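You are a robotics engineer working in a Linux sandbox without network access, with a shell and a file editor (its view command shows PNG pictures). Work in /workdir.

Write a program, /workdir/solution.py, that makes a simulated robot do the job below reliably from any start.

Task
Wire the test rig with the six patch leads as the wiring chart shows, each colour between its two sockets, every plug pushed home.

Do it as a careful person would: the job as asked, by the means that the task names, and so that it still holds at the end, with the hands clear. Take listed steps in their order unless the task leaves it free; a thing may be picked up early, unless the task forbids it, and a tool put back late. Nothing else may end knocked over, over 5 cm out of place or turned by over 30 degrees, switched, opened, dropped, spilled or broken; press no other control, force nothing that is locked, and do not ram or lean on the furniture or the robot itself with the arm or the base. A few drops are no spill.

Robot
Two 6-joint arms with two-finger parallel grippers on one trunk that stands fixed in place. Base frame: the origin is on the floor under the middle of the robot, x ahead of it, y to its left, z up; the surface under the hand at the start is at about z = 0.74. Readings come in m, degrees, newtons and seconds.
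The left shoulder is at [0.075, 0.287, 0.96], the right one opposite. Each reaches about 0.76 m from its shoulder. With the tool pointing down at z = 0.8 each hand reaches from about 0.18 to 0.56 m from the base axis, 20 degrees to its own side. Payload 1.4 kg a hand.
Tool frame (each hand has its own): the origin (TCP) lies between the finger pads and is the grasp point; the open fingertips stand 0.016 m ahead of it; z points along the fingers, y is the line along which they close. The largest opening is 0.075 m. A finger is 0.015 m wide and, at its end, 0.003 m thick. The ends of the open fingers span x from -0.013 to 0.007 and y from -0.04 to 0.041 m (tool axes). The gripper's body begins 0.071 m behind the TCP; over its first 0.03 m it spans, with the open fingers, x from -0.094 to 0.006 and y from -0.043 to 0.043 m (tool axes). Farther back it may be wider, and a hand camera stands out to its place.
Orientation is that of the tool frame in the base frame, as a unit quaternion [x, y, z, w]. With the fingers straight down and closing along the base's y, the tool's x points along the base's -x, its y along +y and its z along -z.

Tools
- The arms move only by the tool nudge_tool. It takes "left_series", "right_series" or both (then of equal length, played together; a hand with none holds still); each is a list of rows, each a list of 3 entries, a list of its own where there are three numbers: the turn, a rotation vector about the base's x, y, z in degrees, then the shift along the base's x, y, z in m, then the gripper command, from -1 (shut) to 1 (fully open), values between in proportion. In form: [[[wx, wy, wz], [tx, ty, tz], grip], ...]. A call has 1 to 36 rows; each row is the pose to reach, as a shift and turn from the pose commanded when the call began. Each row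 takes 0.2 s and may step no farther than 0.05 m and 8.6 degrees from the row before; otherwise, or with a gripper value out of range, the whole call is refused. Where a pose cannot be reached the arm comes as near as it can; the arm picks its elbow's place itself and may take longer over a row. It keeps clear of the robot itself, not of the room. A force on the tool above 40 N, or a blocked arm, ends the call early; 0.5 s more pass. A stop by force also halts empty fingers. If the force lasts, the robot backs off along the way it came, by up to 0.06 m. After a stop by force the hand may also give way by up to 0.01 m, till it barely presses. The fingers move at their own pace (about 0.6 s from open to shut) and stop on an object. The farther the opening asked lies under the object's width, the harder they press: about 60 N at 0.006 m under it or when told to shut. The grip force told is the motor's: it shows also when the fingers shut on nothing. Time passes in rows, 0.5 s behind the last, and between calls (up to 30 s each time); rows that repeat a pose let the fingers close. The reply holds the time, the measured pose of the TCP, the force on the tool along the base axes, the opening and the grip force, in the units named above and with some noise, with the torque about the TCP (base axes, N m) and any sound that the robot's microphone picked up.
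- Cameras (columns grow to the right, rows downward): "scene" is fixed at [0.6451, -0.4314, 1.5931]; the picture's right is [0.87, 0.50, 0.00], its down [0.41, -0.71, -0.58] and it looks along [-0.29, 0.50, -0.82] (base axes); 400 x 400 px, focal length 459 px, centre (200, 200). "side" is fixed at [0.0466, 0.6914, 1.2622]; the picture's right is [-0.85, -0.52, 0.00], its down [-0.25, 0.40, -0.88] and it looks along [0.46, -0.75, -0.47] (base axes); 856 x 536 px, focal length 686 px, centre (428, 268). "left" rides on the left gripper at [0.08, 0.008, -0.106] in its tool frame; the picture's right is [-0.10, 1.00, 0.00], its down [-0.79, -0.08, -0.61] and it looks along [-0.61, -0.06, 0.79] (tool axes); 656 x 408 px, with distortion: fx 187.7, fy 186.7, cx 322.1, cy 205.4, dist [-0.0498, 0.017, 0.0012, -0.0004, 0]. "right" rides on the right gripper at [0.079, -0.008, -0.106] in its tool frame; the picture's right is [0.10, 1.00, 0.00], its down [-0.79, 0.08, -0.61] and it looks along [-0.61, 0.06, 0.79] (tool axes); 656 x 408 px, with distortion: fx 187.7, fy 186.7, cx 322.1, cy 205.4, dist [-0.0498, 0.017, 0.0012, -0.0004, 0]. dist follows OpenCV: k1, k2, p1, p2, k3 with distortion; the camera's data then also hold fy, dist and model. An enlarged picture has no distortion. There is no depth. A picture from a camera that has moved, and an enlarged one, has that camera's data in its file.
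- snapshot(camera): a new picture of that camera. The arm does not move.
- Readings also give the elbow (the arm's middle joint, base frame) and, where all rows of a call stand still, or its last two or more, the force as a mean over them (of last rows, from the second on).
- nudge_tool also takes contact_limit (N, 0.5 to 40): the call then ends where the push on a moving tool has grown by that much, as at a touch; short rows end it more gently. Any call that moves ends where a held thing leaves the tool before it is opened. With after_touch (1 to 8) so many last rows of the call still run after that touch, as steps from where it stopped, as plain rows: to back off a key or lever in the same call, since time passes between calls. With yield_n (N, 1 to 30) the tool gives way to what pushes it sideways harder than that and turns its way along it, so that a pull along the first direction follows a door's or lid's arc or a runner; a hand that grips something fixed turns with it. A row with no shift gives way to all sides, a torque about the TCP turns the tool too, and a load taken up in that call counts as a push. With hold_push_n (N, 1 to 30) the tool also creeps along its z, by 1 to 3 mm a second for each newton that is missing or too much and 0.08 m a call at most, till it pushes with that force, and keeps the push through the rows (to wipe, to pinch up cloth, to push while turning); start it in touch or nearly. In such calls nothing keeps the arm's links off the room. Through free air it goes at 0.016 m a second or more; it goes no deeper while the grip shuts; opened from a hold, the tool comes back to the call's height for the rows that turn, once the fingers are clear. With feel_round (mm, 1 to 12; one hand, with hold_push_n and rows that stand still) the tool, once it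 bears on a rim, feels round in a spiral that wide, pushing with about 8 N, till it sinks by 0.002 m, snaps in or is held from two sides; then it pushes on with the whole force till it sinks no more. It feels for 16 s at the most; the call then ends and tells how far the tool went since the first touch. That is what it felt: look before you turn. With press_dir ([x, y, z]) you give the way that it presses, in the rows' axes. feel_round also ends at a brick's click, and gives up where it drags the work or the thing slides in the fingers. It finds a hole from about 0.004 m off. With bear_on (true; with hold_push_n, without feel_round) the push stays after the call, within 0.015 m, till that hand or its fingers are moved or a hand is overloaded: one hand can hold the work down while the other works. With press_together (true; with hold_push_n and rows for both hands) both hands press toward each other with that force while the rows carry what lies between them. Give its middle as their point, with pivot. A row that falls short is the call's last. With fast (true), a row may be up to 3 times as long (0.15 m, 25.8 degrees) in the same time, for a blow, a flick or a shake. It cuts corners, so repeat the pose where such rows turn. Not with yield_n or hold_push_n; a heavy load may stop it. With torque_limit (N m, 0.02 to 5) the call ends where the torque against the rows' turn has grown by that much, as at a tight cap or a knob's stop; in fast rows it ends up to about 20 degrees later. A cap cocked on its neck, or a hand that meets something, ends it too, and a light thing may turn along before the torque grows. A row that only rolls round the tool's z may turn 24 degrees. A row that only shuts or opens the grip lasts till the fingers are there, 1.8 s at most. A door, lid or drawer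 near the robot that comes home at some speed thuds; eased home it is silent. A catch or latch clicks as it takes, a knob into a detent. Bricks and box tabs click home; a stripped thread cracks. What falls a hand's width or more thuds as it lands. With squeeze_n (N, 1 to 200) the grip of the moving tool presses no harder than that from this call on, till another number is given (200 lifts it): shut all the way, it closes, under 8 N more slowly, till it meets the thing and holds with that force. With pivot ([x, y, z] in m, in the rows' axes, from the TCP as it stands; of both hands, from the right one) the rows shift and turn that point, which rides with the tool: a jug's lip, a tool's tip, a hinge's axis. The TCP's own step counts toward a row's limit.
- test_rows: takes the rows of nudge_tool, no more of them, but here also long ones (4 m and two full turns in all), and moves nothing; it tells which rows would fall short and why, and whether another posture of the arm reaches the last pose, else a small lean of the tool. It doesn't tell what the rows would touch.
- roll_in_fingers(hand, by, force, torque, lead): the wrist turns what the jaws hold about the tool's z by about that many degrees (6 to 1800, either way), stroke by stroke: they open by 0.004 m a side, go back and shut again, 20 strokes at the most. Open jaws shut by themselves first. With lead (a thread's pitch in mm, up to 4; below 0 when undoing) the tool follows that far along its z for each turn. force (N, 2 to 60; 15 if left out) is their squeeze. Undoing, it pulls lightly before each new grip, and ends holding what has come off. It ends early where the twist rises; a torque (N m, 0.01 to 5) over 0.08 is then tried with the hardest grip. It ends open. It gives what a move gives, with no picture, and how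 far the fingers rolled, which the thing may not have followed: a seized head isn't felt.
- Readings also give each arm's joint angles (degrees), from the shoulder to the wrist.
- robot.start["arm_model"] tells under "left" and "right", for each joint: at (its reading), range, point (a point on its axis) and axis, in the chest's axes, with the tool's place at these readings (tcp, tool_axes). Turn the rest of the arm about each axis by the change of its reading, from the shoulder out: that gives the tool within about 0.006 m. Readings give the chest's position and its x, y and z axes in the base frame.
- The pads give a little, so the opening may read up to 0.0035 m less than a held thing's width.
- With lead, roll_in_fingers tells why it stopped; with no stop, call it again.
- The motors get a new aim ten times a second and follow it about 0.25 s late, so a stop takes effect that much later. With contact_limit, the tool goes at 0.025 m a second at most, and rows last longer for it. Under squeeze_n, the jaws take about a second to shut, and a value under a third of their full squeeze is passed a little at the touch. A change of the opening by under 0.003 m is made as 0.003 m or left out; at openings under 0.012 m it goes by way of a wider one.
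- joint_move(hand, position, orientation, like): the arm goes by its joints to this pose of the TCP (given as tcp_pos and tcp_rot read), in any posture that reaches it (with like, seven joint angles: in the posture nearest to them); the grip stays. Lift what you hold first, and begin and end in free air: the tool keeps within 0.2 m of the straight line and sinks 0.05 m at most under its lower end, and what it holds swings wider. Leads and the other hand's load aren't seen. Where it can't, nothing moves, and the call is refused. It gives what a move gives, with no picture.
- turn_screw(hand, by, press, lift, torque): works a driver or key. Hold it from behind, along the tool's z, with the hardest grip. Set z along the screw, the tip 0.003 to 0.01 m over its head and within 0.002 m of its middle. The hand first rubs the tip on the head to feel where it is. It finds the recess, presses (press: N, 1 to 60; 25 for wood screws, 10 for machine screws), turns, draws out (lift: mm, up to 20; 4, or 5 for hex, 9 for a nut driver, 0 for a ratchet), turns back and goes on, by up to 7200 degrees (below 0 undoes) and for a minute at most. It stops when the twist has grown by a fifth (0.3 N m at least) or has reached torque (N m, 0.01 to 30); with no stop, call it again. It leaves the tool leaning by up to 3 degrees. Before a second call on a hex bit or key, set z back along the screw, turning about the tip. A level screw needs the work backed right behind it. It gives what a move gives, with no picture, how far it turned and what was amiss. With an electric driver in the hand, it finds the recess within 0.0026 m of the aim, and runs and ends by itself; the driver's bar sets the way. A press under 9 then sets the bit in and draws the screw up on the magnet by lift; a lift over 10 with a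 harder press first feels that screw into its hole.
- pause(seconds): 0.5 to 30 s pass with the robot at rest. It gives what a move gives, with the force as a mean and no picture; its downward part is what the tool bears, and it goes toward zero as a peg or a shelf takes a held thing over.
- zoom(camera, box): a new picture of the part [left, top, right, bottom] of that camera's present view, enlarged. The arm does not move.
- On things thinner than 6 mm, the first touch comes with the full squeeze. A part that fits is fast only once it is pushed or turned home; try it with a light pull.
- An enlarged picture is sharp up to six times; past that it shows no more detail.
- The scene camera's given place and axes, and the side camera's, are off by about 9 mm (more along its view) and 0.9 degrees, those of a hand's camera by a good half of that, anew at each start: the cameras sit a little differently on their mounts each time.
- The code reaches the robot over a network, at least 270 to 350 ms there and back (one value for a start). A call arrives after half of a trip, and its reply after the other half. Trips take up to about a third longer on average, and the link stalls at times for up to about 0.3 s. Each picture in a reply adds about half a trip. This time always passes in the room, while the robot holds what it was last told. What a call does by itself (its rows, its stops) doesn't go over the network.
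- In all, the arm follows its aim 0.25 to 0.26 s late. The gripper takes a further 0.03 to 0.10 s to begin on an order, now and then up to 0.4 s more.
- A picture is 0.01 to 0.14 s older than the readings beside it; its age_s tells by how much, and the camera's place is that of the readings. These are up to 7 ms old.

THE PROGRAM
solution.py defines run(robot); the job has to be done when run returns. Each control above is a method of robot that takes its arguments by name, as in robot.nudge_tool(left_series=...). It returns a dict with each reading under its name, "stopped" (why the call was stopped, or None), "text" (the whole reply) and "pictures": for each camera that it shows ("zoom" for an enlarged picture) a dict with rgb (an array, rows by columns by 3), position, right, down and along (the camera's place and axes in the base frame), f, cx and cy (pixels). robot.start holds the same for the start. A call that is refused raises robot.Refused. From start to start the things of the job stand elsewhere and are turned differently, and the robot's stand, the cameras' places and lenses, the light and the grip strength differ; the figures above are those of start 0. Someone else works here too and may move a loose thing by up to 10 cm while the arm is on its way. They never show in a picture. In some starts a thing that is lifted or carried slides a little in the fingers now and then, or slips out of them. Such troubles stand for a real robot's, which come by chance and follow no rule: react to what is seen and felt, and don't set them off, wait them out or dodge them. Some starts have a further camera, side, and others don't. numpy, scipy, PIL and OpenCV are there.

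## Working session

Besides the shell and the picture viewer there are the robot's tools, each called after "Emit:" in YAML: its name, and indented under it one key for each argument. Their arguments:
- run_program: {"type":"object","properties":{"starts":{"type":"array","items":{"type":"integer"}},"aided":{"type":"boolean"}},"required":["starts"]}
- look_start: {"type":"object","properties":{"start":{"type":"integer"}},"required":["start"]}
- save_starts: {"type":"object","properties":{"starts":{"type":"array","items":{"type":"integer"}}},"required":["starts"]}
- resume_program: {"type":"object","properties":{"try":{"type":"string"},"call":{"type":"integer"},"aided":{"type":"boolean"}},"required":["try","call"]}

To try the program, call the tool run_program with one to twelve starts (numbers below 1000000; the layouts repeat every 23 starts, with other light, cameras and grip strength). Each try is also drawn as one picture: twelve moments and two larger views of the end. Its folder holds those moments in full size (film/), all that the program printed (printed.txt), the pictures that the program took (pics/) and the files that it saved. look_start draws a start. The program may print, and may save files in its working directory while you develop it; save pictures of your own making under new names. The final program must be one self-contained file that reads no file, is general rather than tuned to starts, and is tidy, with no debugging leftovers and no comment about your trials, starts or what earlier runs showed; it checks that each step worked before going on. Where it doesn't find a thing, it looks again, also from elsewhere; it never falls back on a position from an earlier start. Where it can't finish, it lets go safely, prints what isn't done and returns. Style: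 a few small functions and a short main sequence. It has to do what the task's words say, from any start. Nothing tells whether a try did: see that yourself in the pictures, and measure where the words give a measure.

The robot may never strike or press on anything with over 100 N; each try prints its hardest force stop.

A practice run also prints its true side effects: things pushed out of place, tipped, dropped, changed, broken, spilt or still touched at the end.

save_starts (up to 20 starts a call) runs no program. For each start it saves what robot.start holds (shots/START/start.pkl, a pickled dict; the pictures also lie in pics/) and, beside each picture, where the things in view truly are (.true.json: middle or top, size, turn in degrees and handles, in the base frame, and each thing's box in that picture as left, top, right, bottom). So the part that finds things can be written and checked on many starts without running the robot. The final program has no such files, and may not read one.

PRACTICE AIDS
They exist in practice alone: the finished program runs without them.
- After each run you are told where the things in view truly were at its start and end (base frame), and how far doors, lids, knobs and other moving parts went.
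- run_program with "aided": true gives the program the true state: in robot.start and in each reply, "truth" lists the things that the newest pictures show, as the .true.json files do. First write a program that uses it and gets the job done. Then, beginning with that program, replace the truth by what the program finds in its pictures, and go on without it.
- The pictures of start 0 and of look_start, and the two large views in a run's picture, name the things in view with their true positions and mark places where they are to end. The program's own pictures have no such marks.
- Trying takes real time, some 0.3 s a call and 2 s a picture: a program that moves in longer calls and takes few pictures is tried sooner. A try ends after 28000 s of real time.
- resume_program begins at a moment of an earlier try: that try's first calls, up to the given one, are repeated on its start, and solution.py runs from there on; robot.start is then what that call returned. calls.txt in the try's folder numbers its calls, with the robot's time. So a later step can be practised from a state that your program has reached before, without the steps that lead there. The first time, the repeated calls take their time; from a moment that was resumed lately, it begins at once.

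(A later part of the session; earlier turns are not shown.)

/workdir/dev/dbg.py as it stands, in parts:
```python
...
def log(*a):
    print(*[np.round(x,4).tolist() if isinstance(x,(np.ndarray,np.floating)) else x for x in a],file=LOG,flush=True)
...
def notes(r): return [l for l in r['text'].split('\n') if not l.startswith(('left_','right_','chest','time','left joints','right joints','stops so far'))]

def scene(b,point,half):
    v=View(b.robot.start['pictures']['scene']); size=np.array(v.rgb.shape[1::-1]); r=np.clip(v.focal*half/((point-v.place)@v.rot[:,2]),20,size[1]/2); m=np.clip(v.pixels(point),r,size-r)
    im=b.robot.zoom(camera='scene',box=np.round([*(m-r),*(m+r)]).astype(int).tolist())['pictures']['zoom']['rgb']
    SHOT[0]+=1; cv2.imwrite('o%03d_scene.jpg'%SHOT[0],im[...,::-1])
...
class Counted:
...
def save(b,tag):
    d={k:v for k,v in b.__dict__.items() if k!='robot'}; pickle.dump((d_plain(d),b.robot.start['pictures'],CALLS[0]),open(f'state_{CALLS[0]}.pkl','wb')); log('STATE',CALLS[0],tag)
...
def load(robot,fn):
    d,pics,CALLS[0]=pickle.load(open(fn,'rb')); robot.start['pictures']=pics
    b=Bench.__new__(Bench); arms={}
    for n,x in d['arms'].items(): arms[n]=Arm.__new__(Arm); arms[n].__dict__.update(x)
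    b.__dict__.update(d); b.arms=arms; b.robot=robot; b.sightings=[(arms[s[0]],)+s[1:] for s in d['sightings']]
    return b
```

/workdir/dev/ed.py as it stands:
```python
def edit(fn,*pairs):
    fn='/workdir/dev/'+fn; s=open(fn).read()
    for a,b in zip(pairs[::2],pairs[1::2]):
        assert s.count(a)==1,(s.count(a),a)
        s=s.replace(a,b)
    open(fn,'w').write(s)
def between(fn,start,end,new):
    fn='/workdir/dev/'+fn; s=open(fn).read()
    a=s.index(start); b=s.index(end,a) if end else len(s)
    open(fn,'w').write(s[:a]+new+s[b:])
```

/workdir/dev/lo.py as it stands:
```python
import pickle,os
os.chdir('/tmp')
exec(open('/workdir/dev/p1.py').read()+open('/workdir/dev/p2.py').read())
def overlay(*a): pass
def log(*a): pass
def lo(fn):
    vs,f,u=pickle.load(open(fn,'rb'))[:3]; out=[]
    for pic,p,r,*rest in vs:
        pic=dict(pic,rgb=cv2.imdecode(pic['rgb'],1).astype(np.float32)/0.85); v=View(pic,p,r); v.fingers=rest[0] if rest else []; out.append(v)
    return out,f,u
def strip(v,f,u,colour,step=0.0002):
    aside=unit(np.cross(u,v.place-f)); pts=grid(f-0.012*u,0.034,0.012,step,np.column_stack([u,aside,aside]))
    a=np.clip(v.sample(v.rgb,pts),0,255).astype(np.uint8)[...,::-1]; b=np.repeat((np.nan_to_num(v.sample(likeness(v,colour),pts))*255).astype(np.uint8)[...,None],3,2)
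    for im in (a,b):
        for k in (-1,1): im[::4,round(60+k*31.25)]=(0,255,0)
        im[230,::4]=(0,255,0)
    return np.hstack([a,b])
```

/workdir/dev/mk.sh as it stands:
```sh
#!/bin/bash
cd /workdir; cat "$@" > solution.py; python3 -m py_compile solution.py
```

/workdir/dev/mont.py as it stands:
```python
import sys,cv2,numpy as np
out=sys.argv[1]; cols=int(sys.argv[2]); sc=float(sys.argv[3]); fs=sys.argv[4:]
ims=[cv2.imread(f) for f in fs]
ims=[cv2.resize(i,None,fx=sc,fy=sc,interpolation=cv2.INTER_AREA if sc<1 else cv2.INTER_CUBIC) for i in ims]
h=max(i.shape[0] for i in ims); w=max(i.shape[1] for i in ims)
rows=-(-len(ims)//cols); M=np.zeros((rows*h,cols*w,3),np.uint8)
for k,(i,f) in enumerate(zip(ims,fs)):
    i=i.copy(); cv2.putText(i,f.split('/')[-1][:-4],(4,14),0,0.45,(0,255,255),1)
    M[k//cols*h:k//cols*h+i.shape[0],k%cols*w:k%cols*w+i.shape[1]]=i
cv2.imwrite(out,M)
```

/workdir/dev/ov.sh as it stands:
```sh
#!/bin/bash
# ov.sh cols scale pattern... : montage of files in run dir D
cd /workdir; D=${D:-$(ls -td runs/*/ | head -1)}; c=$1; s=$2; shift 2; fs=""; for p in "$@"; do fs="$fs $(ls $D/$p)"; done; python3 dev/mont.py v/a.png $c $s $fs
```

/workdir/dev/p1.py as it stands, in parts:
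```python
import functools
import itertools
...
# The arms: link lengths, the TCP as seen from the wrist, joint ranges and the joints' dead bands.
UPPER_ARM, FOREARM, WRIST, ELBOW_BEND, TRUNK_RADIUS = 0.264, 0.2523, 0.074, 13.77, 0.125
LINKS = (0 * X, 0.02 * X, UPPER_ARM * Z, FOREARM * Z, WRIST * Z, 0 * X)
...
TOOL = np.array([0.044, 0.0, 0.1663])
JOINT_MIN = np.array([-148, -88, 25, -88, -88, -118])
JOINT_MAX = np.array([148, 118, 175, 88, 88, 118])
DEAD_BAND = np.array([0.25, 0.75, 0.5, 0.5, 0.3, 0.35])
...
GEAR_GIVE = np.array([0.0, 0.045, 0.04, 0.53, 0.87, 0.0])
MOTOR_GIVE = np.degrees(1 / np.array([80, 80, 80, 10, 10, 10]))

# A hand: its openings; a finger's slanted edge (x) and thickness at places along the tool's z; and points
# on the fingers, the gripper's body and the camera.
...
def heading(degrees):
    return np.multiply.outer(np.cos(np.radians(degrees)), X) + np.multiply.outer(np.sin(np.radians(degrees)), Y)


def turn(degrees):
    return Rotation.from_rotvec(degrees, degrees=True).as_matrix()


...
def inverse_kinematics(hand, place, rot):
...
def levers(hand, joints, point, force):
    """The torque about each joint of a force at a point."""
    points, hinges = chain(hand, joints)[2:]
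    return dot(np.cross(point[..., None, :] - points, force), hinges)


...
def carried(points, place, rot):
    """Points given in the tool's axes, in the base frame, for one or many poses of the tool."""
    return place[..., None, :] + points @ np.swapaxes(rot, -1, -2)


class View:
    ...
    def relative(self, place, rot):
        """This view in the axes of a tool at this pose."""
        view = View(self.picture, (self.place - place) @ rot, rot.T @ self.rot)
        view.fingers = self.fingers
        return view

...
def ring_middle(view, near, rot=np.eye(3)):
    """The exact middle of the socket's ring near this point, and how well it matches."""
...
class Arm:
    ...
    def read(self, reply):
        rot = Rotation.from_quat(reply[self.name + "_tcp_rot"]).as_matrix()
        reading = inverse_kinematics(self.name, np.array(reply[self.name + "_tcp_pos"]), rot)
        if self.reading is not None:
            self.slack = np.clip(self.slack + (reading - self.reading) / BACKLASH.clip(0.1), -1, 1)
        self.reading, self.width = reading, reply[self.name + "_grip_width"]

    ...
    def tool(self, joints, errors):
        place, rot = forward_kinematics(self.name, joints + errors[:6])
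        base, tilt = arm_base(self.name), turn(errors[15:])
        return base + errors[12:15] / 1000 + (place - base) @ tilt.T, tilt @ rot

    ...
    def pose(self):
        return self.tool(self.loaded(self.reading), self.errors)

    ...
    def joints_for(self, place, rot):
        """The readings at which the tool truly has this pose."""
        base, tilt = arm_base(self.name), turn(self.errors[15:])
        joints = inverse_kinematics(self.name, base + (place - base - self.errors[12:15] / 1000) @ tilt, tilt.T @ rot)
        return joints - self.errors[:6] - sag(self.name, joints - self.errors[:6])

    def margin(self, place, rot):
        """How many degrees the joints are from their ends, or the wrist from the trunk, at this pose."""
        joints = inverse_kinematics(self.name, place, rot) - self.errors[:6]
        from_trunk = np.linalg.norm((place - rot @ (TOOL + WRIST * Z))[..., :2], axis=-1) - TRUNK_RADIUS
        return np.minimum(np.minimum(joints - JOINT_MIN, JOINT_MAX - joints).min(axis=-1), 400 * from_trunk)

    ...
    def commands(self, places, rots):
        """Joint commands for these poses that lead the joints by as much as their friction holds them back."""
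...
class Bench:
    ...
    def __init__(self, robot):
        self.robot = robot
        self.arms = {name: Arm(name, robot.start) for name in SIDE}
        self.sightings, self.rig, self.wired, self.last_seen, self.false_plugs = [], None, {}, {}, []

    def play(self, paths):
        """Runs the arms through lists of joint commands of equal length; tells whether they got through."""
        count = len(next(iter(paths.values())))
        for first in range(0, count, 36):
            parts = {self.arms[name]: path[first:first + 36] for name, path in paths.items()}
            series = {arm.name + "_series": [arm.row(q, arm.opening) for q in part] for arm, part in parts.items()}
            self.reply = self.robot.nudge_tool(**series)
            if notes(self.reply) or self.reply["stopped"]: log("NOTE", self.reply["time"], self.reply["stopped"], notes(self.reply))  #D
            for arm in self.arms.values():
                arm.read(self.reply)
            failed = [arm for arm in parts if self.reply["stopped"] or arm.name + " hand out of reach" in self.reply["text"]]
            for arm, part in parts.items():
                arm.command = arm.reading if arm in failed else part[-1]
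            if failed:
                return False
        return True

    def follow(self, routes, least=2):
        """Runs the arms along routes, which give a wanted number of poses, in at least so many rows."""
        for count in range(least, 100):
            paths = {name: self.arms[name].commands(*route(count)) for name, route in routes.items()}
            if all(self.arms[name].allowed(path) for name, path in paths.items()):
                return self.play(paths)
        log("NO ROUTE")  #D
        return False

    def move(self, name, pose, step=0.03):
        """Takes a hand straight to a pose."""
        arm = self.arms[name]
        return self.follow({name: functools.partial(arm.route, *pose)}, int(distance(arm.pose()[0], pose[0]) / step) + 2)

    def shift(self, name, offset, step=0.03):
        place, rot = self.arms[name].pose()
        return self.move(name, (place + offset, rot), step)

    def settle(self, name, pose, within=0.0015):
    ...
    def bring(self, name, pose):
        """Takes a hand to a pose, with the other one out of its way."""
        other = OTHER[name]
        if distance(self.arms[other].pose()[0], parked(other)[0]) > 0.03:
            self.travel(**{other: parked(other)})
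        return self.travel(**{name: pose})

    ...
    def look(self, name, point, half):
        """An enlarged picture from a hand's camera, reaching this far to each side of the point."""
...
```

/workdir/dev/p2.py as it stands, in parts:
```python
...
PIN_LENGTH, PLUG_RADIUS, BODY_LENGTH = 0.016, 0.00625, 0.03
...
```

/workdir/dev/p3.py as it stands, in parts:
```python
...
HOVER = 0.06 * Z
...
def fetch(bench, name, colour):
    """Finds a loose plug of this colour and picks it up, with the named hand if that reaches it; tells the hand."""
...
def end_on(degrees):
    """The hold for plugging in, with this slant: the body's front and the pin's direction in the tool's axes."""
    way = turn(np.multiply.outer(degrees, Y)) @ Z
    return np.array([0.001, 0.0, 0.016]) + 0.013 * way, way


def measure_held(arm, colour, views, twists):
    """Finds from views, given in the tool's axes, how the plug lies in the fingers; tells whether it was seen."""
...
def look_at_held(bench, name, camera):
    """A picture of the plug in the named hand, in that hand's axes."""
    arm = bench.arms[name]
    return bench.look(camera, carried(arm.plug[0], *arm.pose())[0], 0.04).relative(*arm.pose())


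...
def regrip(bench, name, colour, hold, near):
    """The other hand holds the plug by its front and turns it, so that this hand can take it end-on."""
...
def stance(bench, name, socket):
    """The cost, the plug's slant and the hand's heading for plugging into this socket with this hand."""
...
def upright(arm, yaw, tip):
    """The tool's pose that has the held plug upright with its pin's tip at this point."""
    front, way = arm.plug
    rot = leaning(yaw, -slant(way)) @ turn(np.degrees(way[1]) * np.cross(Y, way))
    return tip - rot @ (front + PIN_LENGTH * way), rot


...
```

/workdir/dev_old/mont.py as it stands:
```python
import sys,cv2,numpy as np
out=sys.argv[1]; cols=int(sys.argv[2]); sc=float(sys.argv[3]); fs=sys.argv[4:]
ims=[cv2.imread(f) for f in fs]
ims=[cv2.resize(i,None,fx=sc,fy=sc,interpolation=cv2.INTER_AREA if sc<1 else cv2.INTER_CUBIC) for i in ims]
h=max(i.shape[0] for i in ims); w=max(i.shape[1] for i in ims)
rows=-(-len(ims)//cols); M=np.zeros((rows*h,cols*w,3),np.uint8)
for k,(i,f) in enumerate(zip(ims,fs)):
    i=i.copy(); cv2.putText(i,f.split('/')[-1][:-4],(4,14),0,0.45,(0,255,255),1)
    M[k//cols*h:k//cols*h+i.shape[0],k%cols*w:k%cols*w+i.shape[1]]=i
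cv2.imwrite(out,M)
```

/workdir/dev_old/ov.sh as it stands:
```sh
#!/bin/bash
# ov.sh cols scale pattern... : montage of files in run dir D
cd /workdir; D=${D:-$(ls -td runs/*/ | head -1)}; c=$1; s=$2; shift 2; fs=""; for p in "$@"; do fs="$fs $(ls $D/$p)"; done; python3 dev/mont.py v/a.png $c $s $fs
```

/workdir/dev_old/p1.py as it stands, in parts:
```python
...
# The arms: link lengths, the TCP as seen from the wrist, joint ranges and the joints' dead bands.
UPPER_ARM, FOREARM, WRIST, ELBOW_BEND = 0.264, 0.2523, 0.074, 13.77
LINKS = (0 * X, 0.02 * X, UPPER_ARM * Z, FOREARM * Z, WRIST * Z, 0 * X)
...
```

```bash
cd /workdir && cat > dev/t13.py <<'EOF'
exec(open('/workdir/dev/lo.py').read())
np.set_printoptions(suppress=True,precision=3,linewidth=200)
B,OK=pickle.load(open('/tmp/bo.pkl','rb'))
PT=np.array([(0.09,0,-0.115),(-0.08,0,-0.085),-TOOL,-TOOL-WRIST*Z,(0,0,0)])
def gap(P,R):
    p=carried(PT,P,R); g=p[:,0]-np.interp(p[:,2],[0.87,0.92],[0.175,0.14]); return g.min(),g.argmin(),p[g.argmin()]
gb=[gap(*b) for b in B]; go=np.array([gap(*b)[0] for b in OK])
print(len(B),np.percentile([g[0] for g in gb],[0,10,50,80,90,100]),np.percentile(go,[0,5,10,25,50]))
for (g,k,p),(P,R) in sorted(zip(gb,B),key=lambda x:-x[0][0])[:14]: print(round(g,3),k,p,P,R[:,2],inverse_kinematics('right',P,R).round())
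EOF
python3 dev/t13.py
```

```text
31 [-0.113 -0.074 -0.029 -0.005 -0.004  0.021] [-0.139 -0.067 -0.043  0.001  0.05 ]
0.021 4 [ 0.196 -0.289  0.792] [ 0.196 -0.289  0.792] [-0.064  0.481 -0.874] [ -12.   -6.  159.   38.   27. -113.]
0.004 3 [ 0.144 -0.359  1.049] [ 0.205 -0.221  0.857] [ 0.259  0.411 -0.874] [-16. -33. 166.  38.  28.  78.]
-0.003 4 [ 0.158 -0.272  0.89 ] [ 0.158 -0.272  0.89 ] [-0.014  0.069 -0.997] [-14. -35. 150.  67.   4.  65.]
-0.004 1 [ 0.152 -0.035  0.898] [ 0.246 -0.097  0.866] [ 0.258 -0.607 -0.752] [ 72.  33. 107.  74. -26. -85.]
-0.004 0 [ 0.143 -0.022  0.91 ] [ 0.185 -0.084  0.785] [-0.071  0.105 -0.992] [ 45.  12. 145.  22.   7. 101.]
-0.004 0 [ 0.171 -0.21   0.851] [ 0.312 -0.244  0.864] [ 0.72  -0.546 -0.43 ] [ 45.   4. 148.  12. -63.  32.]
-0.005 0 [ 0.17  -0.128  0.862] [ 0.238 -0.21   0.763] [ 0.099 -0.119 -0.988] [ 22.  10. 151.  16.  -8.  72.]
-0.008 0 [ 0.167 -0.143  0.851] [ 0.25  -0.023  0.86 ] [ 0.51   0.649 -0.564] [ 59.  -5. 158. -29.  -6.  -2.]
-0.01 0 [ 0.165 -0.104  0.831] [ 0.294 -0.064  0.775] [ 0.468  0.145 -0.872] [ 49.  20. 137.  -2. -15.  29.]
-0.012 0 [ 0.163 -0.235  0.843] [ 0.244 -0.121  0.8  ] [ 0.334  0.47  -0.817] [ 41.  -4. 160. -11.   8. -11.]
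-0.015 0 [ 0.16  -0.177  0.857] [ 0.207 -0.052  0.798] [ 0.165  0.44  -0.882] [ 58.   7. 146.  -1.   5. -10.]
-0.017 0 [ 0.128 -0.037  0.914] [0.189 0.068 0.833] [ 0.156  0.268 -0.951] [ 71.  26. 106.  30.  -3.  11.]
-0.017 4 [ 0.141 -0.244  0.894] [ 0.141 -0.244  0.894] [ 0.009 -0.071 -0.997] [ 56. -29. 147.  65.  -3. -41.]
-0.018 0 [ 0.157 -0.082  0.856] [ 0.234 -0.005  0.758] [ 0.122  0.124 -0.985] [ 59.  33. 115.  22.  -2.  13.]
```

```bash
cd /workdir && python3 - <<'EOF'
import sys; sys.path.insert(0,'/workdir/dev')
from ed import *
edit('p1.py',
'UPPER_ARM, FOREARM, WRIST, ELBOW_BEND, TRUNK_RADIUS = 0.264, 0.2523, 0.074, 13.77, 0.125','UPPER_ARM, FOREARM, WRIST, ELBOW_BEND = 0.264, 0.2523, 0.074, 13.77',
'JOINT_MAX = np.array([148, 118, 175, 88, 88, 118])','JOINT_MAX = np.array([148, 118, 168, 88, 88, 118])',
'''# A hand: its openings;''','''# The points of a hand and its wrist that can meet the trunk, and at two heights the x at which they do.
OUTER_POINTS = np.array([(0.09, 0.0, -0.115), (-0.08, 0.0, -0.085), -TOOL, -TOOL - WRIST * Z, 0 * Z])
TRUNK_FRONT = ((0.87, 0.92), (0.175, 0.14))

# A hand: its openings;''',
'''        from_trunk = np.linalg.norm((place - rot @ (TOOL + WRIST * Z))[..., :2], axis=-1) - TRUNK_RADIUS
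''','''        points = carried(OUTER_POINTS, place, rot)
        from_trunk = (points[..., 0] - np.interp(points[..., 2], *TRUNK_FRONT)).min(axis=-1)
''',
'or the wrist from the trunk','or the hand from the trunk',
'''            for arm in self.arms.values():
                arm.read(self.reply)
            failed = [arm for arm in parts if self.reply["stopped"] or arm.name + " hand out of reach" in self.reply["text"]]
            for arm, part in parts.items():
                arm.command = arm.reading if arm in failed else part[-1]
            if failed:
                return False
        return True
''','''            for arm, part in parts.items():
                arm.command = part[-1]
            if self.reply["stopped"] or "out of reach" in self.reply["text"]:
                for name in paths:
                    self.rest(name)
                return False
        return True

    def call(self, tool, **arguments):
        """Uses one of the robot's tools and takes in its readings."""
        self.reply = tool(**arguments)
        self.snapped |= "snap" in self.reply["text"]
        if notes(self.reply) or self.reply["stopped"]: log("NOTE", self.reply["time"], self.reply["stopped"], notes(self.reply))  #D
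        for arm in self.arms.values():
            arm.read(self.reply)

    def rest(self, name):
        """Commands an arm to stay where it is, so that its command is known again."""
        arm = self.arms[name]
        arm.command = arm.reading
        with contextlib.suppress(self.robot.Refused):
            self.call(self.robot.joint_move, hand=name, position=self.reply[name + "_tcp_pos"],
                      orientation=self.reply[name + "_tcp_rot"])
''',
'''            self.reply = self.robot.nudge_tool(**series)
            if notes(self.reply) or self.reply["stopped"]: log("NOTE", self.reply["time"], self.reply["stopped"], notes(self.reply))  #D
''','''            self.call(self.robot.nudge_tool, **series)
''',
'import functools','import contextlib\nimport functools',
'''        self.robot = robot
''','''        self.robot, self.reply, self.snapped = robot, robot.start, False
''')
edit('dbg.py','b.robot=robot; b.sightings','b.robot=robot; b.snapped=False; b.sightings')
EOF
cat > dev/e16.py <<'EOF'


def run(robot):
    robot=Counted(robot); np.set_printoptions(suppress=True,precision=3,linewidth=200,legacy='1.25')
    b=load(robot,'/workdir/runs/018_start0/state_135.pkl')
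    colour,socket,name='black','0 V','left'
    _,degrees,yaw=stance(b,name,socket)
    fetch(b,name,colour)
    regrip(b,name,colour,end_on(degrees),b.socket(socket)*[1,1,0]+[-0.16,0,0.88])
    arm,hole=b.arms[name],b.socket(socket)
    b.bring(name,upright(arm,yaw,hole+HOVER))
    save(b,'hover')
    views=[look_at_held(b,name,name)]
    b.move(name,upright(arm,yaw,hole+0.014*Z),0.015)
    view=b.look(name,hole+0.01*Z,0.04)
    measure_held(arm,colour,views+[view.relative(*arm.pose())],(0,))
    hole,match=ring_middle(view,hole)
    def tip(): return ((carried(arm.plug[0]+PIN_LENGTH*arm.plug[1],*arm.pose())[0]-hole)@turn(yaw*Z)*1000).round(1)
    for ahead,aside,feel,force in ((0,0,4,9),(4,0,5,9),(-3,0,5,9),(0,3,5,9),(0,-3,5,9),(4,3,7,9),(-4,-2,7,9)):
        aim=hole+turn(yaw*Z)@[ahead/1000,aside/1000,0]
        b.move(name,upright(arm,yaw,aim+0.003*Z),0.006)
        t=b.reply['time']; log('before',ahead,aside,tip())
        b.call(robot.nudge_tool,left_series=[[[0,0,0],[0,0,0],-1]]*3,hold_push_n=force,feel_round=feel,press_dir=[0,0,-1])
        log('after',round(b.reply['time']-t,1),tip(),b.reply['left_force'],arm.width)
        b.rest(name); log('rest',tip(),b.reply['left_force'])
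        scene(b,hole,0.04)
        b.shift(name,(0.014-tip()[2]/1000)*Z,0.006); log('up',tip(),b.reply['left_force'])
        b.move(name,upright(arm,yaw,hole+0.014*Z),0.015)
        view=b.look(name,hole+0.01*Z,0.04); measure_held(arm,colour,[view.relative(*arm.pose())],(0,))
EOF
dev/mk.sh dev/p1.py dev/p2.py dev/p3.py dev/p4.py dev/dbg.py dev/e16.py
```

```text
(no output)
```

Emit:
resume_program:
  try: "018_start0"
  call: 135
  aided: true

```text
start 0: the program ran to its end; ended at 488 s after 82 calls; force stops 0; side effects: rig black b is still touched; rig black lead is still touched; picture: runs/021_start0/film.png
truly, at the start (base frame, m): red patch lead middle [0.254, -0.335, 0.742]; red plug middle [0.354, -0.288, 0.746], turned 124.0 degrees; red plug middle [0.335, -0.259, 0.746], turned 124.0 degrees; orange patch lead middle [0.279, 0.238, 0.742]; orange plug middle [0.39, 0.243, 0.746], turned 101.0 degrees; orange plug middle [0.383, 0.276, 0.746], turned 101.0 degrees; black patch lead middle [0.371, -0.047, 0.744]; black plug middle [0.353, 0.063, 0.746], turned -157.0 degrees; black plug middle [0.322, 0.049, 0.746], turned -157.0 degrees; yellow patch lead middle [0.298, -0.048, 0.742]; yellow plug middle [0.319, -0.157, 0.746], turned 20.0 degrees; yellow plug middle [0.351, -0.145, 0.746], turned 20.0 degrees; white patch lead middle [0.397, 0.208, 0.742]; white plug middle [0.501, 0.18, 0.746], turned 78.0 degrees; white plug middle [0.508, 0.214, 0.746], turned 78.0 degrees; blue patch lead middle [0.347, -0.213, 0.742]
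truly, at the end (base frame, m): red patch lead middle [0.254, -0.335, 0.742]; red plug middle [0.354, -0.288, 0.746], turned 124.0 degrees; red plug middle [0.335, -0.259, 0.746], turned 124.0 degrees; orange patch lead middle [0.279, 0.238, 0.742]; orange plug middle [0.39, 0.243, 0.746], turned 101.0 degrees; orange plug middle [0.383, 0.276, 0.746], turned 101.0 degrees; black patch lead middle [0.464, -0.067, 0.811]; black plug middle [0.359, -0.009, 0.751], turned -174.0 degrees; black plug middle [0.447, -0.021, 0.813], turned -97.0 degrees; yellow patch lead middle [0.512, -0.032, 0.798]; yellow plug middle [0.448, -0.06, 0.783], turned -40.0 degrees; yellow plug middle [0.512, -0.004, 0.783], turned 48.0 degrees; white patch lead middle [0.397, 0.208, 0.742]; white plug middle [0.501, 0.18, 0.746], turned 78.0 degrees; white plug middle [0.508, 0.214, 0.746], turned 78.0 degrees; blue patch lead middle [0.347, -0.213, 0.742]
```

```bash
cd /workdir && cut -c1-260 runs/021_start0/log.txt | tail -n +5
```

```text
  meeting 0.2953 [0.2833, -0.0242, 0.88] [0.28, -0.04, 0.9] [0.2745, -0.2304, -0.9336] -1
  held [-1.2859, 0.2469, -0.422] slant 90.9 91.4 y 0.0019 0.4167 0.875
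  vise 291.8 [0.0043] [-0.0043, 0.0, 0.0093] 0.0105
  regrip 302.3 [0.0025] [-1.6457, -0.0, 1.6578] 0.0105
STATE 165 hover
  held [-0.3152, 0.5609, -0.504] slant 20.0 19.8 y 0.0 0.0625 0.75
before 0 0 [2.3, 0.1, 2.5]
NOTE 335.7 stopped in row 3 (left hand): it sank and bears again, or is held from two sides; the commanded pose is now the measured one ['the left tool went since the first touch: [-0.0009, -0.0005, -0.005]', 'heard: snap', 'stopped in row 3 (left hand): it sa
after 17.3 [-0.1, 0.2, -12.2] [1.3, 0.6, -0.3] 0.0105
rest [-0.0, 0.5, -12.5] [-0.9, 0.6, 0.0]
NOTE 339.4 None ['heard: pop']
up [0.5, 0.5, 5.0] [-0.1, 0.7, -2.3]
  held [0.0297, -0.124, 0.108] slant 19.8 19.8 y -0.0 0.125 1.0
before 4 0 [4.3, -0.1, 2.0]
NOTE 360.9 None ['the left tool went since the first touch: [-0.0007, -0.0009, -0.0002]']
after 18.1 [4.0, 2.3, -0.1] [2.5, 0.2, 11.6] 0.0105
rest [4.1, 1.2, 0.9] [-2.9, 3.1, 1.1]
up [7.0, 0.7, 10.1] [-0.1, 0.4, -2.4]
  held [-0.0159, -0.0202, 0.0177] slant 19.8 19.8 y -0.0007 0.0833 1.0
before -3 0 [-1.8, -0.4, 1.6]
NOTE 383.5 stopped in row 3 (left hand): it sank and bears again, or is held from two sides; the commanded pose is now the measured one ['the left tool went since the first touch: [-0.0008, 0.0015, -0.0096]', 'stopped in row 3 (left hand): it sank and bears ag
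after 15.9 [-0.4, 0.6, -7.9] [-2.8, 1.7, -1.5] 0.0105
rest [-0.3, 0.5, -8.0] [-0.8, -0.5, 0.2]
up [0.6, 0.0, 13.3] [-2.3, 0.5, -2.5]
  held [0.0623, 0.1088, 0.1839] slant 19.8 19.8 y 0.0001 0.125 1.0
before 0 3 [1.3, 3.5, 2.1]
NOTE 408.3 None ['the left tool went since the first touch: [-0.0009, -0.0009, -0.0001]']
after 17.9 [1.5, 4.7, -0.5] [1.9, -0.2, 10.6] 0.0105
rest [1.4, 4.1, 1.3] [-0.4, -0.8, 0.4]
up [4.0, 3.2, 11.2] [0.5, 0.1, -1.8]
  held [-0.0099, -0.0957, 0.0065] slant 19.8 19.8 y -0.0003 0.0833 1.0
before 0 -3 [0.5, -2.3, 2.9]
NOTE 433.2 None ['the left tool went since the first touch: [-0.001, -0.0008, -0.0002]']
after 17.9 [1.1, -0.5, -0.4] [2.7, -0.8, 11.5] 0.0105
rest [0.8, -1.2, 1.0] [-1.5, 0.6, 0.9]
up [3.8, -1.5, 11.0] [0.5, -0.5, -2.5]
  held [0.0332, 0.0186, 0.0727] slant 19.8 19.8 y -0.0002 0.0833 1.0
before 4 3 [4.7, 3.7, 2.4]
NOTE 457.7 None ['the left tool went since the first touch: [-0.0007, -0.0016, -0.0003]']
after 17.8 [3.7, 6.1, -0.5] [1.8, 0.7, 10.9] 0.0105
rest [3.5, 4.9, 0.8] [1.1, -0.5, 0.3]
up [6.6, 4.4, 10.5] [-1.0, 1.8, -2.4]
  held [0.0349, 0.1203, 0.0744] slant 19.8 19.8 y 0.0001 0.0833 1.0
before -4 -2 [-3.8, -1.6, 2.8]
NOTE 482.5 None ['the left tool went since the first touch: [-0.0005, -0.0016, -0.0003]']
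after 18.1 [-11.0, 1.3, -0.8] [1.7, 0.0, 9.9] 0.0105
rest [-11.7, 0.6, 1.0] [0.8, -0.2, 0.0]
up [-9.1, 0.1, 10.1] [0.1, -0.3, -1.4]
  held [-0.015, -0.087, -0.0185] slant 19.8 19.8 y -0.0002 0.0833 1.0
```

```bash
cd /workdir && cat > dev/e17.py <<'EOF'


def rub(b,name,yaw,aim,force,mu,radius,turns):
    arm=b.arms[name]
    parts=np.clip(np.arange(-3,33)/32,0,1); ang=360*turns*parts**0.7
    pts=aim+(radius*parts**0.7)[:,None]*heading(ang)-0.001*Z
    place,rot=upright(arm,yaw,pts)
    rots=np.repeat(rot[None],len(pts),0)
    path=np.array(arm.commands(place,rots))
    ramp=np.clip(np.arange(1,37)/3,0,1)[:,None]
    F=ramp*force*(-Z+mu*heading(ang+80)*(parts>0)[:,None])
    q=arm.joints_for(place,rots)
    path+=levers(name,q,pts,F[:,None,:])*(MOTOR_GIVE+GEAR_GIVE)
    b.play({name:list(path)})

def run(robot):
    robot=Counted(robot); np.set_printoptions(suppress=True,precision=3,linewidth=200,legacy='1.25')
    b=load(robot,'/workdir/runs/021_start0/state_165.pkl')
    colour,socket,name='black','0 V','left'
    _,degrees,yaw=stance(b,name,socket)
    arm,hole=b.arms[name],b.socket(socket)
    views=[look_at_held(b,name,name)]
    b.move(name,upright(arm,yaw,hole+0.014*Z),0.015)
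    view=b.look(name,hole+0.01*Z,0.04)
    measure_held(arm,colour,views+[view.relative(*arm.pose())],(0,))
    hole,match=ring_middle(view,hole)
    def tip(): return ((carried(arm.plug[0]+PIN_LENGTH*arm.plug[1],*arm.pose())[0]-hole)@turn(yaw*Z)*1000).round(1)
    for force,mu in ((4,0.25),(6,0.3),(3,0.0)):
      for ahead,aside in ((3.5,0),(-4,0),(0,3.5),(0,-3),(3,3.5),(9,0)):
        aim=hole+turn(yaw*Z)@[ahead/1000,aside/1000,0]
        b.move(name,upright(arm,yaw,aim+0.003*Z),0.006)
        t0=tip()
        rub(b,name,yaw,aim,force,mu,0.0045,3)
        log(force,mu,'|',ahead,aside,'before',t0,'after',tip(),b.reply['left_force'])
        b.move(name,upright(arm,yaw,hole+0.014*Z),0.006)
EOF
dev/mk.sh dev/p1.py dev/p2.py dev/p3.py dev/p4.py dev/dbg.py dev/e17.py
```

```text
(no output)
```

Emit:
resume_program:
  try: "021_start0"
  call: 165
  aided: true

```text
start 0: the program ran to its end; ended at 520 s after 57 calls; force stops 0; side effects: rig black b is still touched; rig black lead is still touched; picture: runs/022_start0/film.png
truly, at the start (base frame, m): red patch lead middle [0.254, -0.335, 0.742]; red plug middle [0.354, -0.288, 0.746], turned 124.0 degrees; red plug middle [0.335, -0.259, 0.746], turned 124.0 degrees; orange patch lead middle [0.279, 0.238, 0.742]; orange plug middle [0.39, 0.243, 0.746], turned 101.0 degrees; orange plug middle [0.383, 0.276, 0.746], turned 101.0 degrees; black patch lead middle [0.371, -0.047, 0.744]; black plug middle [0.353, 0.063, 0.746], turned -157.0 degrees; black plug middle [0.322, 0.049, 0.746], turned -157.0 degrees; yellow patch lead middle [0.298, -0.048, 0.742]; yellow plug middle [0.319, -0.157, 0.746], turned 20.0 degrees; yellow plug middle [0.351, -0.145, 0.746], turned 20.0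 degrees; white patch lead middle [0.397, 0.208, 0.742]; white plug middle [0.501, 0.18, 0.746], turned 78.0 degrees; white plug middle [0.508, 0.214, 0.746], turned 78.0 degrees; blue patch lead middle [0.347, -0.213, 0.742]
truly, at the end (base frame, m): red patch lead middle [0.254, -0.335, 0.742]; red plug middle [0.354, -0.288, 0.746], turned 124.0 degrees; red plug middle [0.335, -0.259, 0.746], turned 124.0 degrees; orange patch lead middle [0.279, 0.238, 0.742]; orange plug middle [0.39, 0.243, 0.746], turned 101.0 degrees; orange plug middle [0.383, 0.276, 0.746], turned 101.0 degrees; black patch lead middle [0.463, -0.067, 0.808]; black plug middle [0.36, -0.008, 0.751], turned -175.0 degrees; black plug middle [0.445, -0.019, 0.808], turned -97.0 degrees; yellow patch lead middle [0.511, -0.032, 0.799]; yellow plug middle [0.448, -0.06, 0.783], turned -41.0 degrees; yellow plug middle [0.512, -0.004, 0.783], turned 48.0 degrees; white patch lead middle [0.397, 0.208, 0.742]; white plug middle [0.501, 0.18, 0.746], turned 78.0 degrees; white plug middle [0.508, 0.214, 0.746], turned 78.0 degrees; blue patch lead middle [0.347, -0.213, 0.742]
```

```bash
cd /workdir && cut -c1-200 runs/022_start0/log.txt
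```

```text
  held [-0.3091, 0.481, -0.4505] slant 20.0 19.8 y -0.0004 0.1042 0.75
4 0.25 | 3.5 0 before [4.6, 0.3, 2.1] after [4.8, -0.5, 1.1] [2.4, -4.1, 6.6]
4 0.25 | -4 0 before [-4.7, 0.1, 3.3] after [-5.3, -0.5, 1.1] [4.1, -5.0, 5.6]
4 0.25 | 0 3.5 before [1.1, 2.9, 3.0] after [1.4, 2.2, 1.4] [2.1, -6.0, 6.2]
4 0.25 | 0 -3 before [1.6, -2.4, 1.7] after [1.6, -3.8, 0.8] [-0.5, -2.6, 5.7]
4 0.25 | 3 3.5 before [3.6, 4.9, 4.9] after [4.7, 2.9, 1.3] [4.9, -5.7, 5.3]
4 0.25 | 9 0 before [10.0, 0.3, 2.2] after [10.2, -0.3, 0.8] [2.9, -4.0, 6.6]
6 0.3 | 3.5 0 before [4.5, -0.3, 3.5] after [5.7, -1.7, 0.3] [-0.1, -3.7, 7.2]
6 0.3 | -4 0 before [-2.4, 0.3, 2.1] after [-2.4, -0.7, 0.6] [3.1, -6.2, 9.1]
6 0.3 | 0 3.5 before [0.4, 4.1, 3.6] after [2.3, 2.2, 0.3] [0.8, -4.3, 8.4]
6 0.3 | 0 -3 before [0.7, -2.2, 3.7] after [2.2, -3.9, 0.3] [2.2, -5.1, 8.9]
6 0.3 | 3 3.5 before [3.9, 4.4, 2.8] after [4.9, 3.0, 0.3] [2.9, -5.0, 9.0]
6 0.3 | 9 0 before [10.1, -0.2, 2.0] after [10.8, -2.3, 0.2] [0.2, -4.2, 7.1]
3 0.0 | 3.5 0 before [4.0, 0.2, 4.6] after [4.4, -0.1, 1.3] [4.2, -5.7, 5.5]
3 0.0 | -4 0 before [-2.3, 0.0, 2.1] after [-3.3, -0.3, 1.1] [0.3, -0.6, 3.6]
3 0.0 | 0 3.5 before [0.8, 4.2, 2.5] after [0.8, 3.8, 1.2] [3.9, -4.3, 5.7]
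3 0.0 | 0 -3 before [0.2, -1.6, 3.4] after [0.9, -2.8, 1.0] [0.6, -3.0, 6.3]
3 0.0 | 3 3.5 before [4.9, 3.2, 1.7] after [4.8, 3.2, 0.8] [0.9, -1.6, 5.3]
3 0.0 | 9 0 before [10.0, -0.5, 1.3] after [9.6, -0.6, 1.1] [2.2, -2.7, 5.5]
```

```bash
cd /workdir && D=runs/019_start0 dev/ov.sh 3 0.8 o006_black.jpg o036_blue.jpg o084_orange.jpg o092_orange.jpg o105_red.jpg o113_red.jpg; python3 -c "
import cv2;print(cv2.imread('/workdir/v/a.png').shape)"
```

```text
(660, 1977, 3)
```

View /workdir/v/a.png

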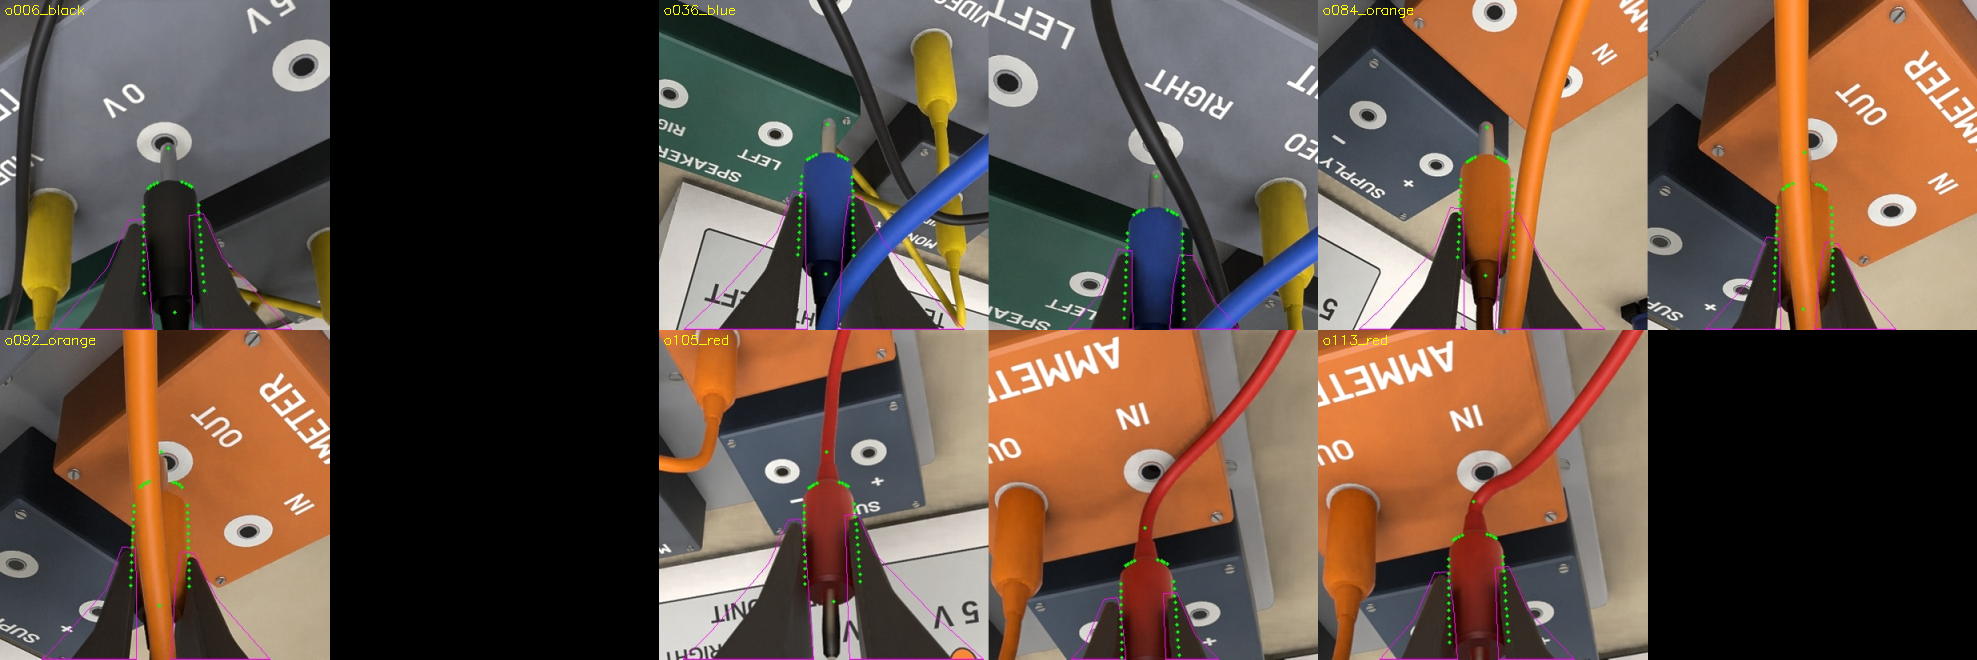

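```bash
cd /workdir && cat dev/e15.py | head -40; cut -c1-220 runs/020_start0/log.txt | head -30; python3 - <<'EOF'
import json,glob,numpy as np
np.set_printoptions(suppress=True,precision=2,linewidth=200)
for s in range(23):
    T={}
    for f in glob.glob(f'/workdir/shots/{s}/pics/*.true.json'):
        d=json.load(open(f)); d=d if isinstance(d,list) else d.get('things',d)
        for t in d:
            if 'plug' in t['name']: T[(t['name'][:3],tuple(t['centre']))]=t['yaw']
    out=[]
    for c in ('red','yel','bla','whi','ora'):
        k=[k for k in T if k[0]==c]
        out.append(f"{c} {np.mean([x[1][:2] for x in k],0)} {int((T[k[0]]-90+180)%360-180):4d}" if k else c+' -')
    print(s,' | '.join(out))
EOF
```

```text
def run(robot):
    robot=Counted(robot); np.set_printoptions(suppress=True,precision=3,linewidth=200,legacy='1.25')
    b=load(robot,'/workdir/runs/018_start0/state_135.pkl'); rng=np.random.default_rng(0); n='right'; arm=b.arms[n]
    b.bring(n,(np.array([0.33,-0.15,0.95]),leaning(180,-10)))
    data=[]
    for call in range(130):
        while True:
            if call%2: R=leaning(rng.uniform(70,290),rng.uniform(-40,15)); P=np.array([rng.uniform(.16,.3),rng.uniform(-.3,.15),rng.uniform(.755,.98)])
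            else: R=turn(rng.uniform(-70,70)*Z)@turn(rng.uniform(105,165)*Y)@turn(rng.uniform(-180,180)*Z); P=np.array([rng.uniform(.2,.33),rng.uniform(-.25,.15),rng.uniform(.85,.95)])
            poses=[(P+k*0.012*X,R) for k in range(10,-5,-1)]
            if min(joint_margin(n,*p) for p in poses)>2: break
        qs=[inverse_kinematics(n,*p) for p in poses]
        pre=list(np.linspace(arm.command,qs[0],5)[1:-1])
        try: r=robot.test_rows(right_series=[arm.row(q,0.022) for q in pre+qs])
        except robot.Refused as e: log('refused',str(e)[:100]); continue
        data.append((poses,r['text']))
        if call<4: log(r['text'][:700])
    pickle.dump(data,open('probe.pkl','wb'))
    p,R=forward_kinematics(n,arm.reading); t=b.reply['time']
    r=robot.joint_move(hand=n,position=p.tolist(),orientation=Rotation.from_matrix(R).as_quat().tolist()); log(r['time']-t,notes(r),p,r[n+'_tcp_pos'])
    arm.command=arm.reading; arm.read(r); b.shift(n,0.03*X); log(arm.command-arm.reading); b.shift(n,0.03*Z); log(arm.command-arm.reading)
    hand=fetch(b,n,'blue'); a=b.arms[hand]
    for z in (0.95,1.05,1.12):
        b.travel(**{hand:(np.array([0.36,-0.2,z]),leaning(180,-30))}); fixed(robot,'side',np.array([0.36,-0.2,0.92]),0.22); log(z,b.reply['time'],a.margin(*a.pose()))
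    b.move(hand,(np.array([0.33,-0.1,1.12]),leaning(180,-30))); fixed(robot,'side',np.array([0.33,-0.1,0.92]),0.22)
    for z in (1.0,0.88):
        b.move(hand,(np.array([0.33,-0.1,z]),leaning(180,-30)),0.02); fixed(robot,'side',np.array([0.33,-0.1,0.92]),0.22)
    scene(b,np.array([0.33,-0.1,0.75]),0.2); save(b,'x')
every row is in reach
every row is in reach
right hand would fall short: row 10, 11, 12, 13, 14, 15, 16, 17, 18 (row 10: the arm would meet the robot's body; short by 0.007 m and 0.0 degrees; no clear posture reaches the last pose from here; it does with the tool 
every row is in reach
50.60000000000002 [] [0.3364, -0.1436, 0.9512] [0.3348, -0.1447, 0.95]
[-0.1092, 0.3677, -0.283, 0.0614, 0.1413, -0.2342]
[-0.11, -0.6729, -0.6862, 0.5448, 0.1468, -0.2192]
  options [(5.81, 'left', [0.446, -0.212], [1.0, -0.2]), (-2.4, 'right', [0.446, -0.212], [1.0, -0.2]), (5.82, 'left', [0.441, -0.245], [1.0, -0.2]), (-2.39, 'right', [0.441, -0.245], [1.0, -0.2])]
  located [0.4547, -0.2462, 0.7459] [0.9954, -0.0937, 0.0183] up -0.0013 0.6875 0.75
  grasp right 0.075 [0.4257, -0.2434, 0.7554] -61.0482
  shut 334.3 [0.109, -0.3437, 2.5948] 0.0105
0.95 337.6 50.8213
1.05 339.8 28.0015
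1.12 341.6 11.1981
STATE 295 x
0 red [ 0.34 -0.27]   34 | yel [ 0.33 -0.15]  -70 | bla [0.34 0.06]  113 | whi [0.5 0.2]  -12 | ora [0.39 0.26]   11
1 red [ 0.59 -0.15]    1 | yel [ 0.35 -0.06]  -99 | bla [0.38 0.22]  106 | whi [0.52 0.31]    2 | ora [0.64 0.36]    2
2 red [ 0.49 -0.3 ]   -4 | yel [ 0.29 -0.12]  -70 | bla [ 0.33 -0.03]   77 | whi [0.38 0.18]   16 | ora [0.57 0.25]   -1
3 red [ 0.47 -0.29]  -19 | yel [ 0.26 -0.05]  -73 | bla [0.33 0.04]  115 | whi [0.49 0.19]    2 | ora [0.53 0.27]   -6
4 red [ 0.53 -0.24]   29 | yel [0.31 0.03]  -80 | bla [0.4  0.07]  105 | whi [0.4  0.15]   -9 | ora [0.45 0.31]   -9
5 red [ 0.55 -0.34]  -10 | yel [ 0.31 -0.2 ]  -96 | bla [ 0.38 -0.05]  110 | whi [0.51 0.16]  -24 | ora [0.62 0.21]  -12
6 red [ 0.48 -0.24]  -23 | yel [ 0.33 -0.05] -123 | bla [0.4  0.04]   99 | whi [0.5  0.25]   22 | ora [0.55 0.33]    3
7 red [ 0.48 -0.39]   -5 | yel [ 0.34 -0.24]  -75 | bla [ 0.38 -0.04]  103 | whi [0.41 0.04]  -14 | ora [0.52 0.18]   23
8 red [ 0.61 -0.24]  -16 | yel [ 0.32 -0.08] -116 | bla [0.38 0.11]  118 | whi [0.56 0.24]  -11 | ora [0.6  0.32]   -1
9 red [ 0.55 -0.23]   23 | yel [ 0.32 -0.09] -115 | bla [0.34 0.17]  117 | whi [0.44 0.26]    0 | ora [0.53 0.31]   18
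10 red [ 0.54 -0.23]   -7 | yel [ 0.27 -0.08] -120 | bla [0.35 0.03]   85 | whi [0.35 0.2 ]    4 | ora [0.44 0.31]  -17
11 red [ 0.48 -0.29]   31 | yel [ 0.33 -0.04] -115 | bla [0.39 0.04]  110 | whi [0.51 0.19]   -3 | ora [0.6  0.26]   23
12 red [ 0.47 -0.33]   18 | yel [ 0.23 -0.13]  -83 | bla [0.28 0.06]   72 | whi [0.44 0.16]   27 | ora [0.55 0.17]  -27
13 red [ 0.5  -0.34]  -16 | yel [ 0.28 -0.16]  -78 | bla [0.36 0.01]   85 | whi [0.47 0.18]   -9 | ora [0.54 0.23]  -18
14 red [ 0.41 -0.29]  -22 | yel [ 0.31 -0.16]  -90 | bla [0.29 0.11]  110 | whi [0.55 0.18]    1 | ora [0.52 0.25]   -8
15 red [ 0.52 -0.23]   13 | yel [ 0.2 -0.1]  -92 | bla [0.29 0.08]   61 | whi [0.41 0.26]    1 | ora [0.5 0.3]   -1
16 red [ 0.59 -0.2 ]   -4 | yel [ 0.31 -0.04] -126 | bla [0.4  0.23]  104 | whi [0.53 0.33]  -20 | ora [0.41 0.36]  -34
17 red [ 0.53 -0.28]   10 | yel [ 0.32 -0.14] -104 | bla [0.38 0.  ]  110 | whi [0.53 0.2 ]  -20 | ora [0.43 0.24]   14
18 red [ 0.4 -0.3]   -1 | yel [ 0.26 -0.14]  -94 | bla [0.34 0.04]  109 | whi [0.43 0.2 ]    5 | ora [0.6  0.27]  -11
19 red [ 0.51 -0.29]    5 | yel [ 0.24 -0.12] -110 | bla [0.3  0.03]   97 | whi [0.46 0.21]  -17 | ora [0.39 0.26]  -11
20 red [ 0.6  -0.34]   -1 | yel [ 0.32 -0.11]  -93 | bla [ 0.39 -0.04]  104 | whi [0.44 0.14]   38 | ora [0.54 0.21]   -7
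21 red [ 0.44 -0.3 ]   -4 | yel [ 0.29 -0.14]  -96 | bla [0.35 0.08]   90 | whi [0.46 0.2 ]   29 | ora [0.56 0.24]   -4
22 red [ 0.34 -0.2 ]  -15 | yel [ 0.26 -0.14] -116 | bla [ 0.33 -0.01]   73 | whi [0.48 0.17]  -23 | ora [0.36 0.21]  -11
```

```bash
cd /workdir && ls runs/020_start0/pics | tail -12; python3 dev/mont.py v/a.png 3 0.5 $(ls runs/020_start0/pics/*.png | tail -7); python3 - <<'EOF'
import json,glob
d=json.load(open('/workdir/shots/15/pics/000_scene.true.json')); d=d if isinstance(d,list) else d.get('things',d)
for t in d: print({k:v for k,v in t.items() if k in('name','centre','top','size','yaw')})
EOF
```

```text
323_zoom.json
323_zoom.png
325_zoom.json
325_zoom.png
327_zoom.json
327_zoom.png
329_zoom.json
329_zoom.png
332_zoom.json
332_zoom.png
333_zoom.json
333_zoom.png
{'name': 'red patch lead', 'centre': [0.412, -0.252, 0.742]}
{'name': 'red plug', 'centre': [0.522, -0.244, 0.746], 'size': [0.013, 0.013, 0.046], 'yaw': 103.0}
{'name': 'red plug', 'centre': [0.514, -0.21, 0.746], 'size': [0.013, 0.013, 0.046], 'yaw': 103.0}
{'name': 'orange patch lead', 'centre': [0.388, 0.301, 0.742]}
{'name': 'orange plug', 'centre': [0.497, 0.282, 0.746], 'size': [0.013, 0.013, 0.046], 'yaw': 89.0}
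{'name': 'orange plug', 'centre': [0.497, 0.316, 0.746], 'size': [0.013, 0.013, 0.046], 'yaw': 89.0}
{'name': 'black patch lead', 'centre': [0.258, -0.026, 0.742]}
{'name': 'black plug', 'centre': [0.309, 0.067, 0.746], 'size': [0.013, 0.013, 0.046], 'yaw': 151.0}
{'name': 'black plug', 'centre': [0.279, 0.083, 0.746], 'size': [0.013, 0.013, 0.046], 'yaw': 152.0}
{'name': 'yellow patch lead', 'centre': [0.206, 0.009, 0.742]}
{'name': 'yellow plug', 'centre': [0.185, -0.1, 0.746], 'size': [0.013, 0.013, 0.046], 'yaw': -2.0}
{'name': 'yellow plug', 'centre': [0.219, -0.101, 0.746], 'size': [0.013, 0.013, 0.046], 'yaw': -2.0}
{'name': 'white patch lead', 'centre': [0.302, 0.256, 0.742]}
{'name': 'white plug', 'centre': [0.411, 0.241, 0.746], 'size': [0.013, 0.013, 0.046], 'yaw': 91.0}
{'name': 'white plug', 'centre': [0.411, 0.27, 0.746], 'size': [0.013, 0.013, 0.046], 'yaw': 89.0}
{'name': 'blue patch lead', 'centre': [0.255, -0.181, 0.742]}
```

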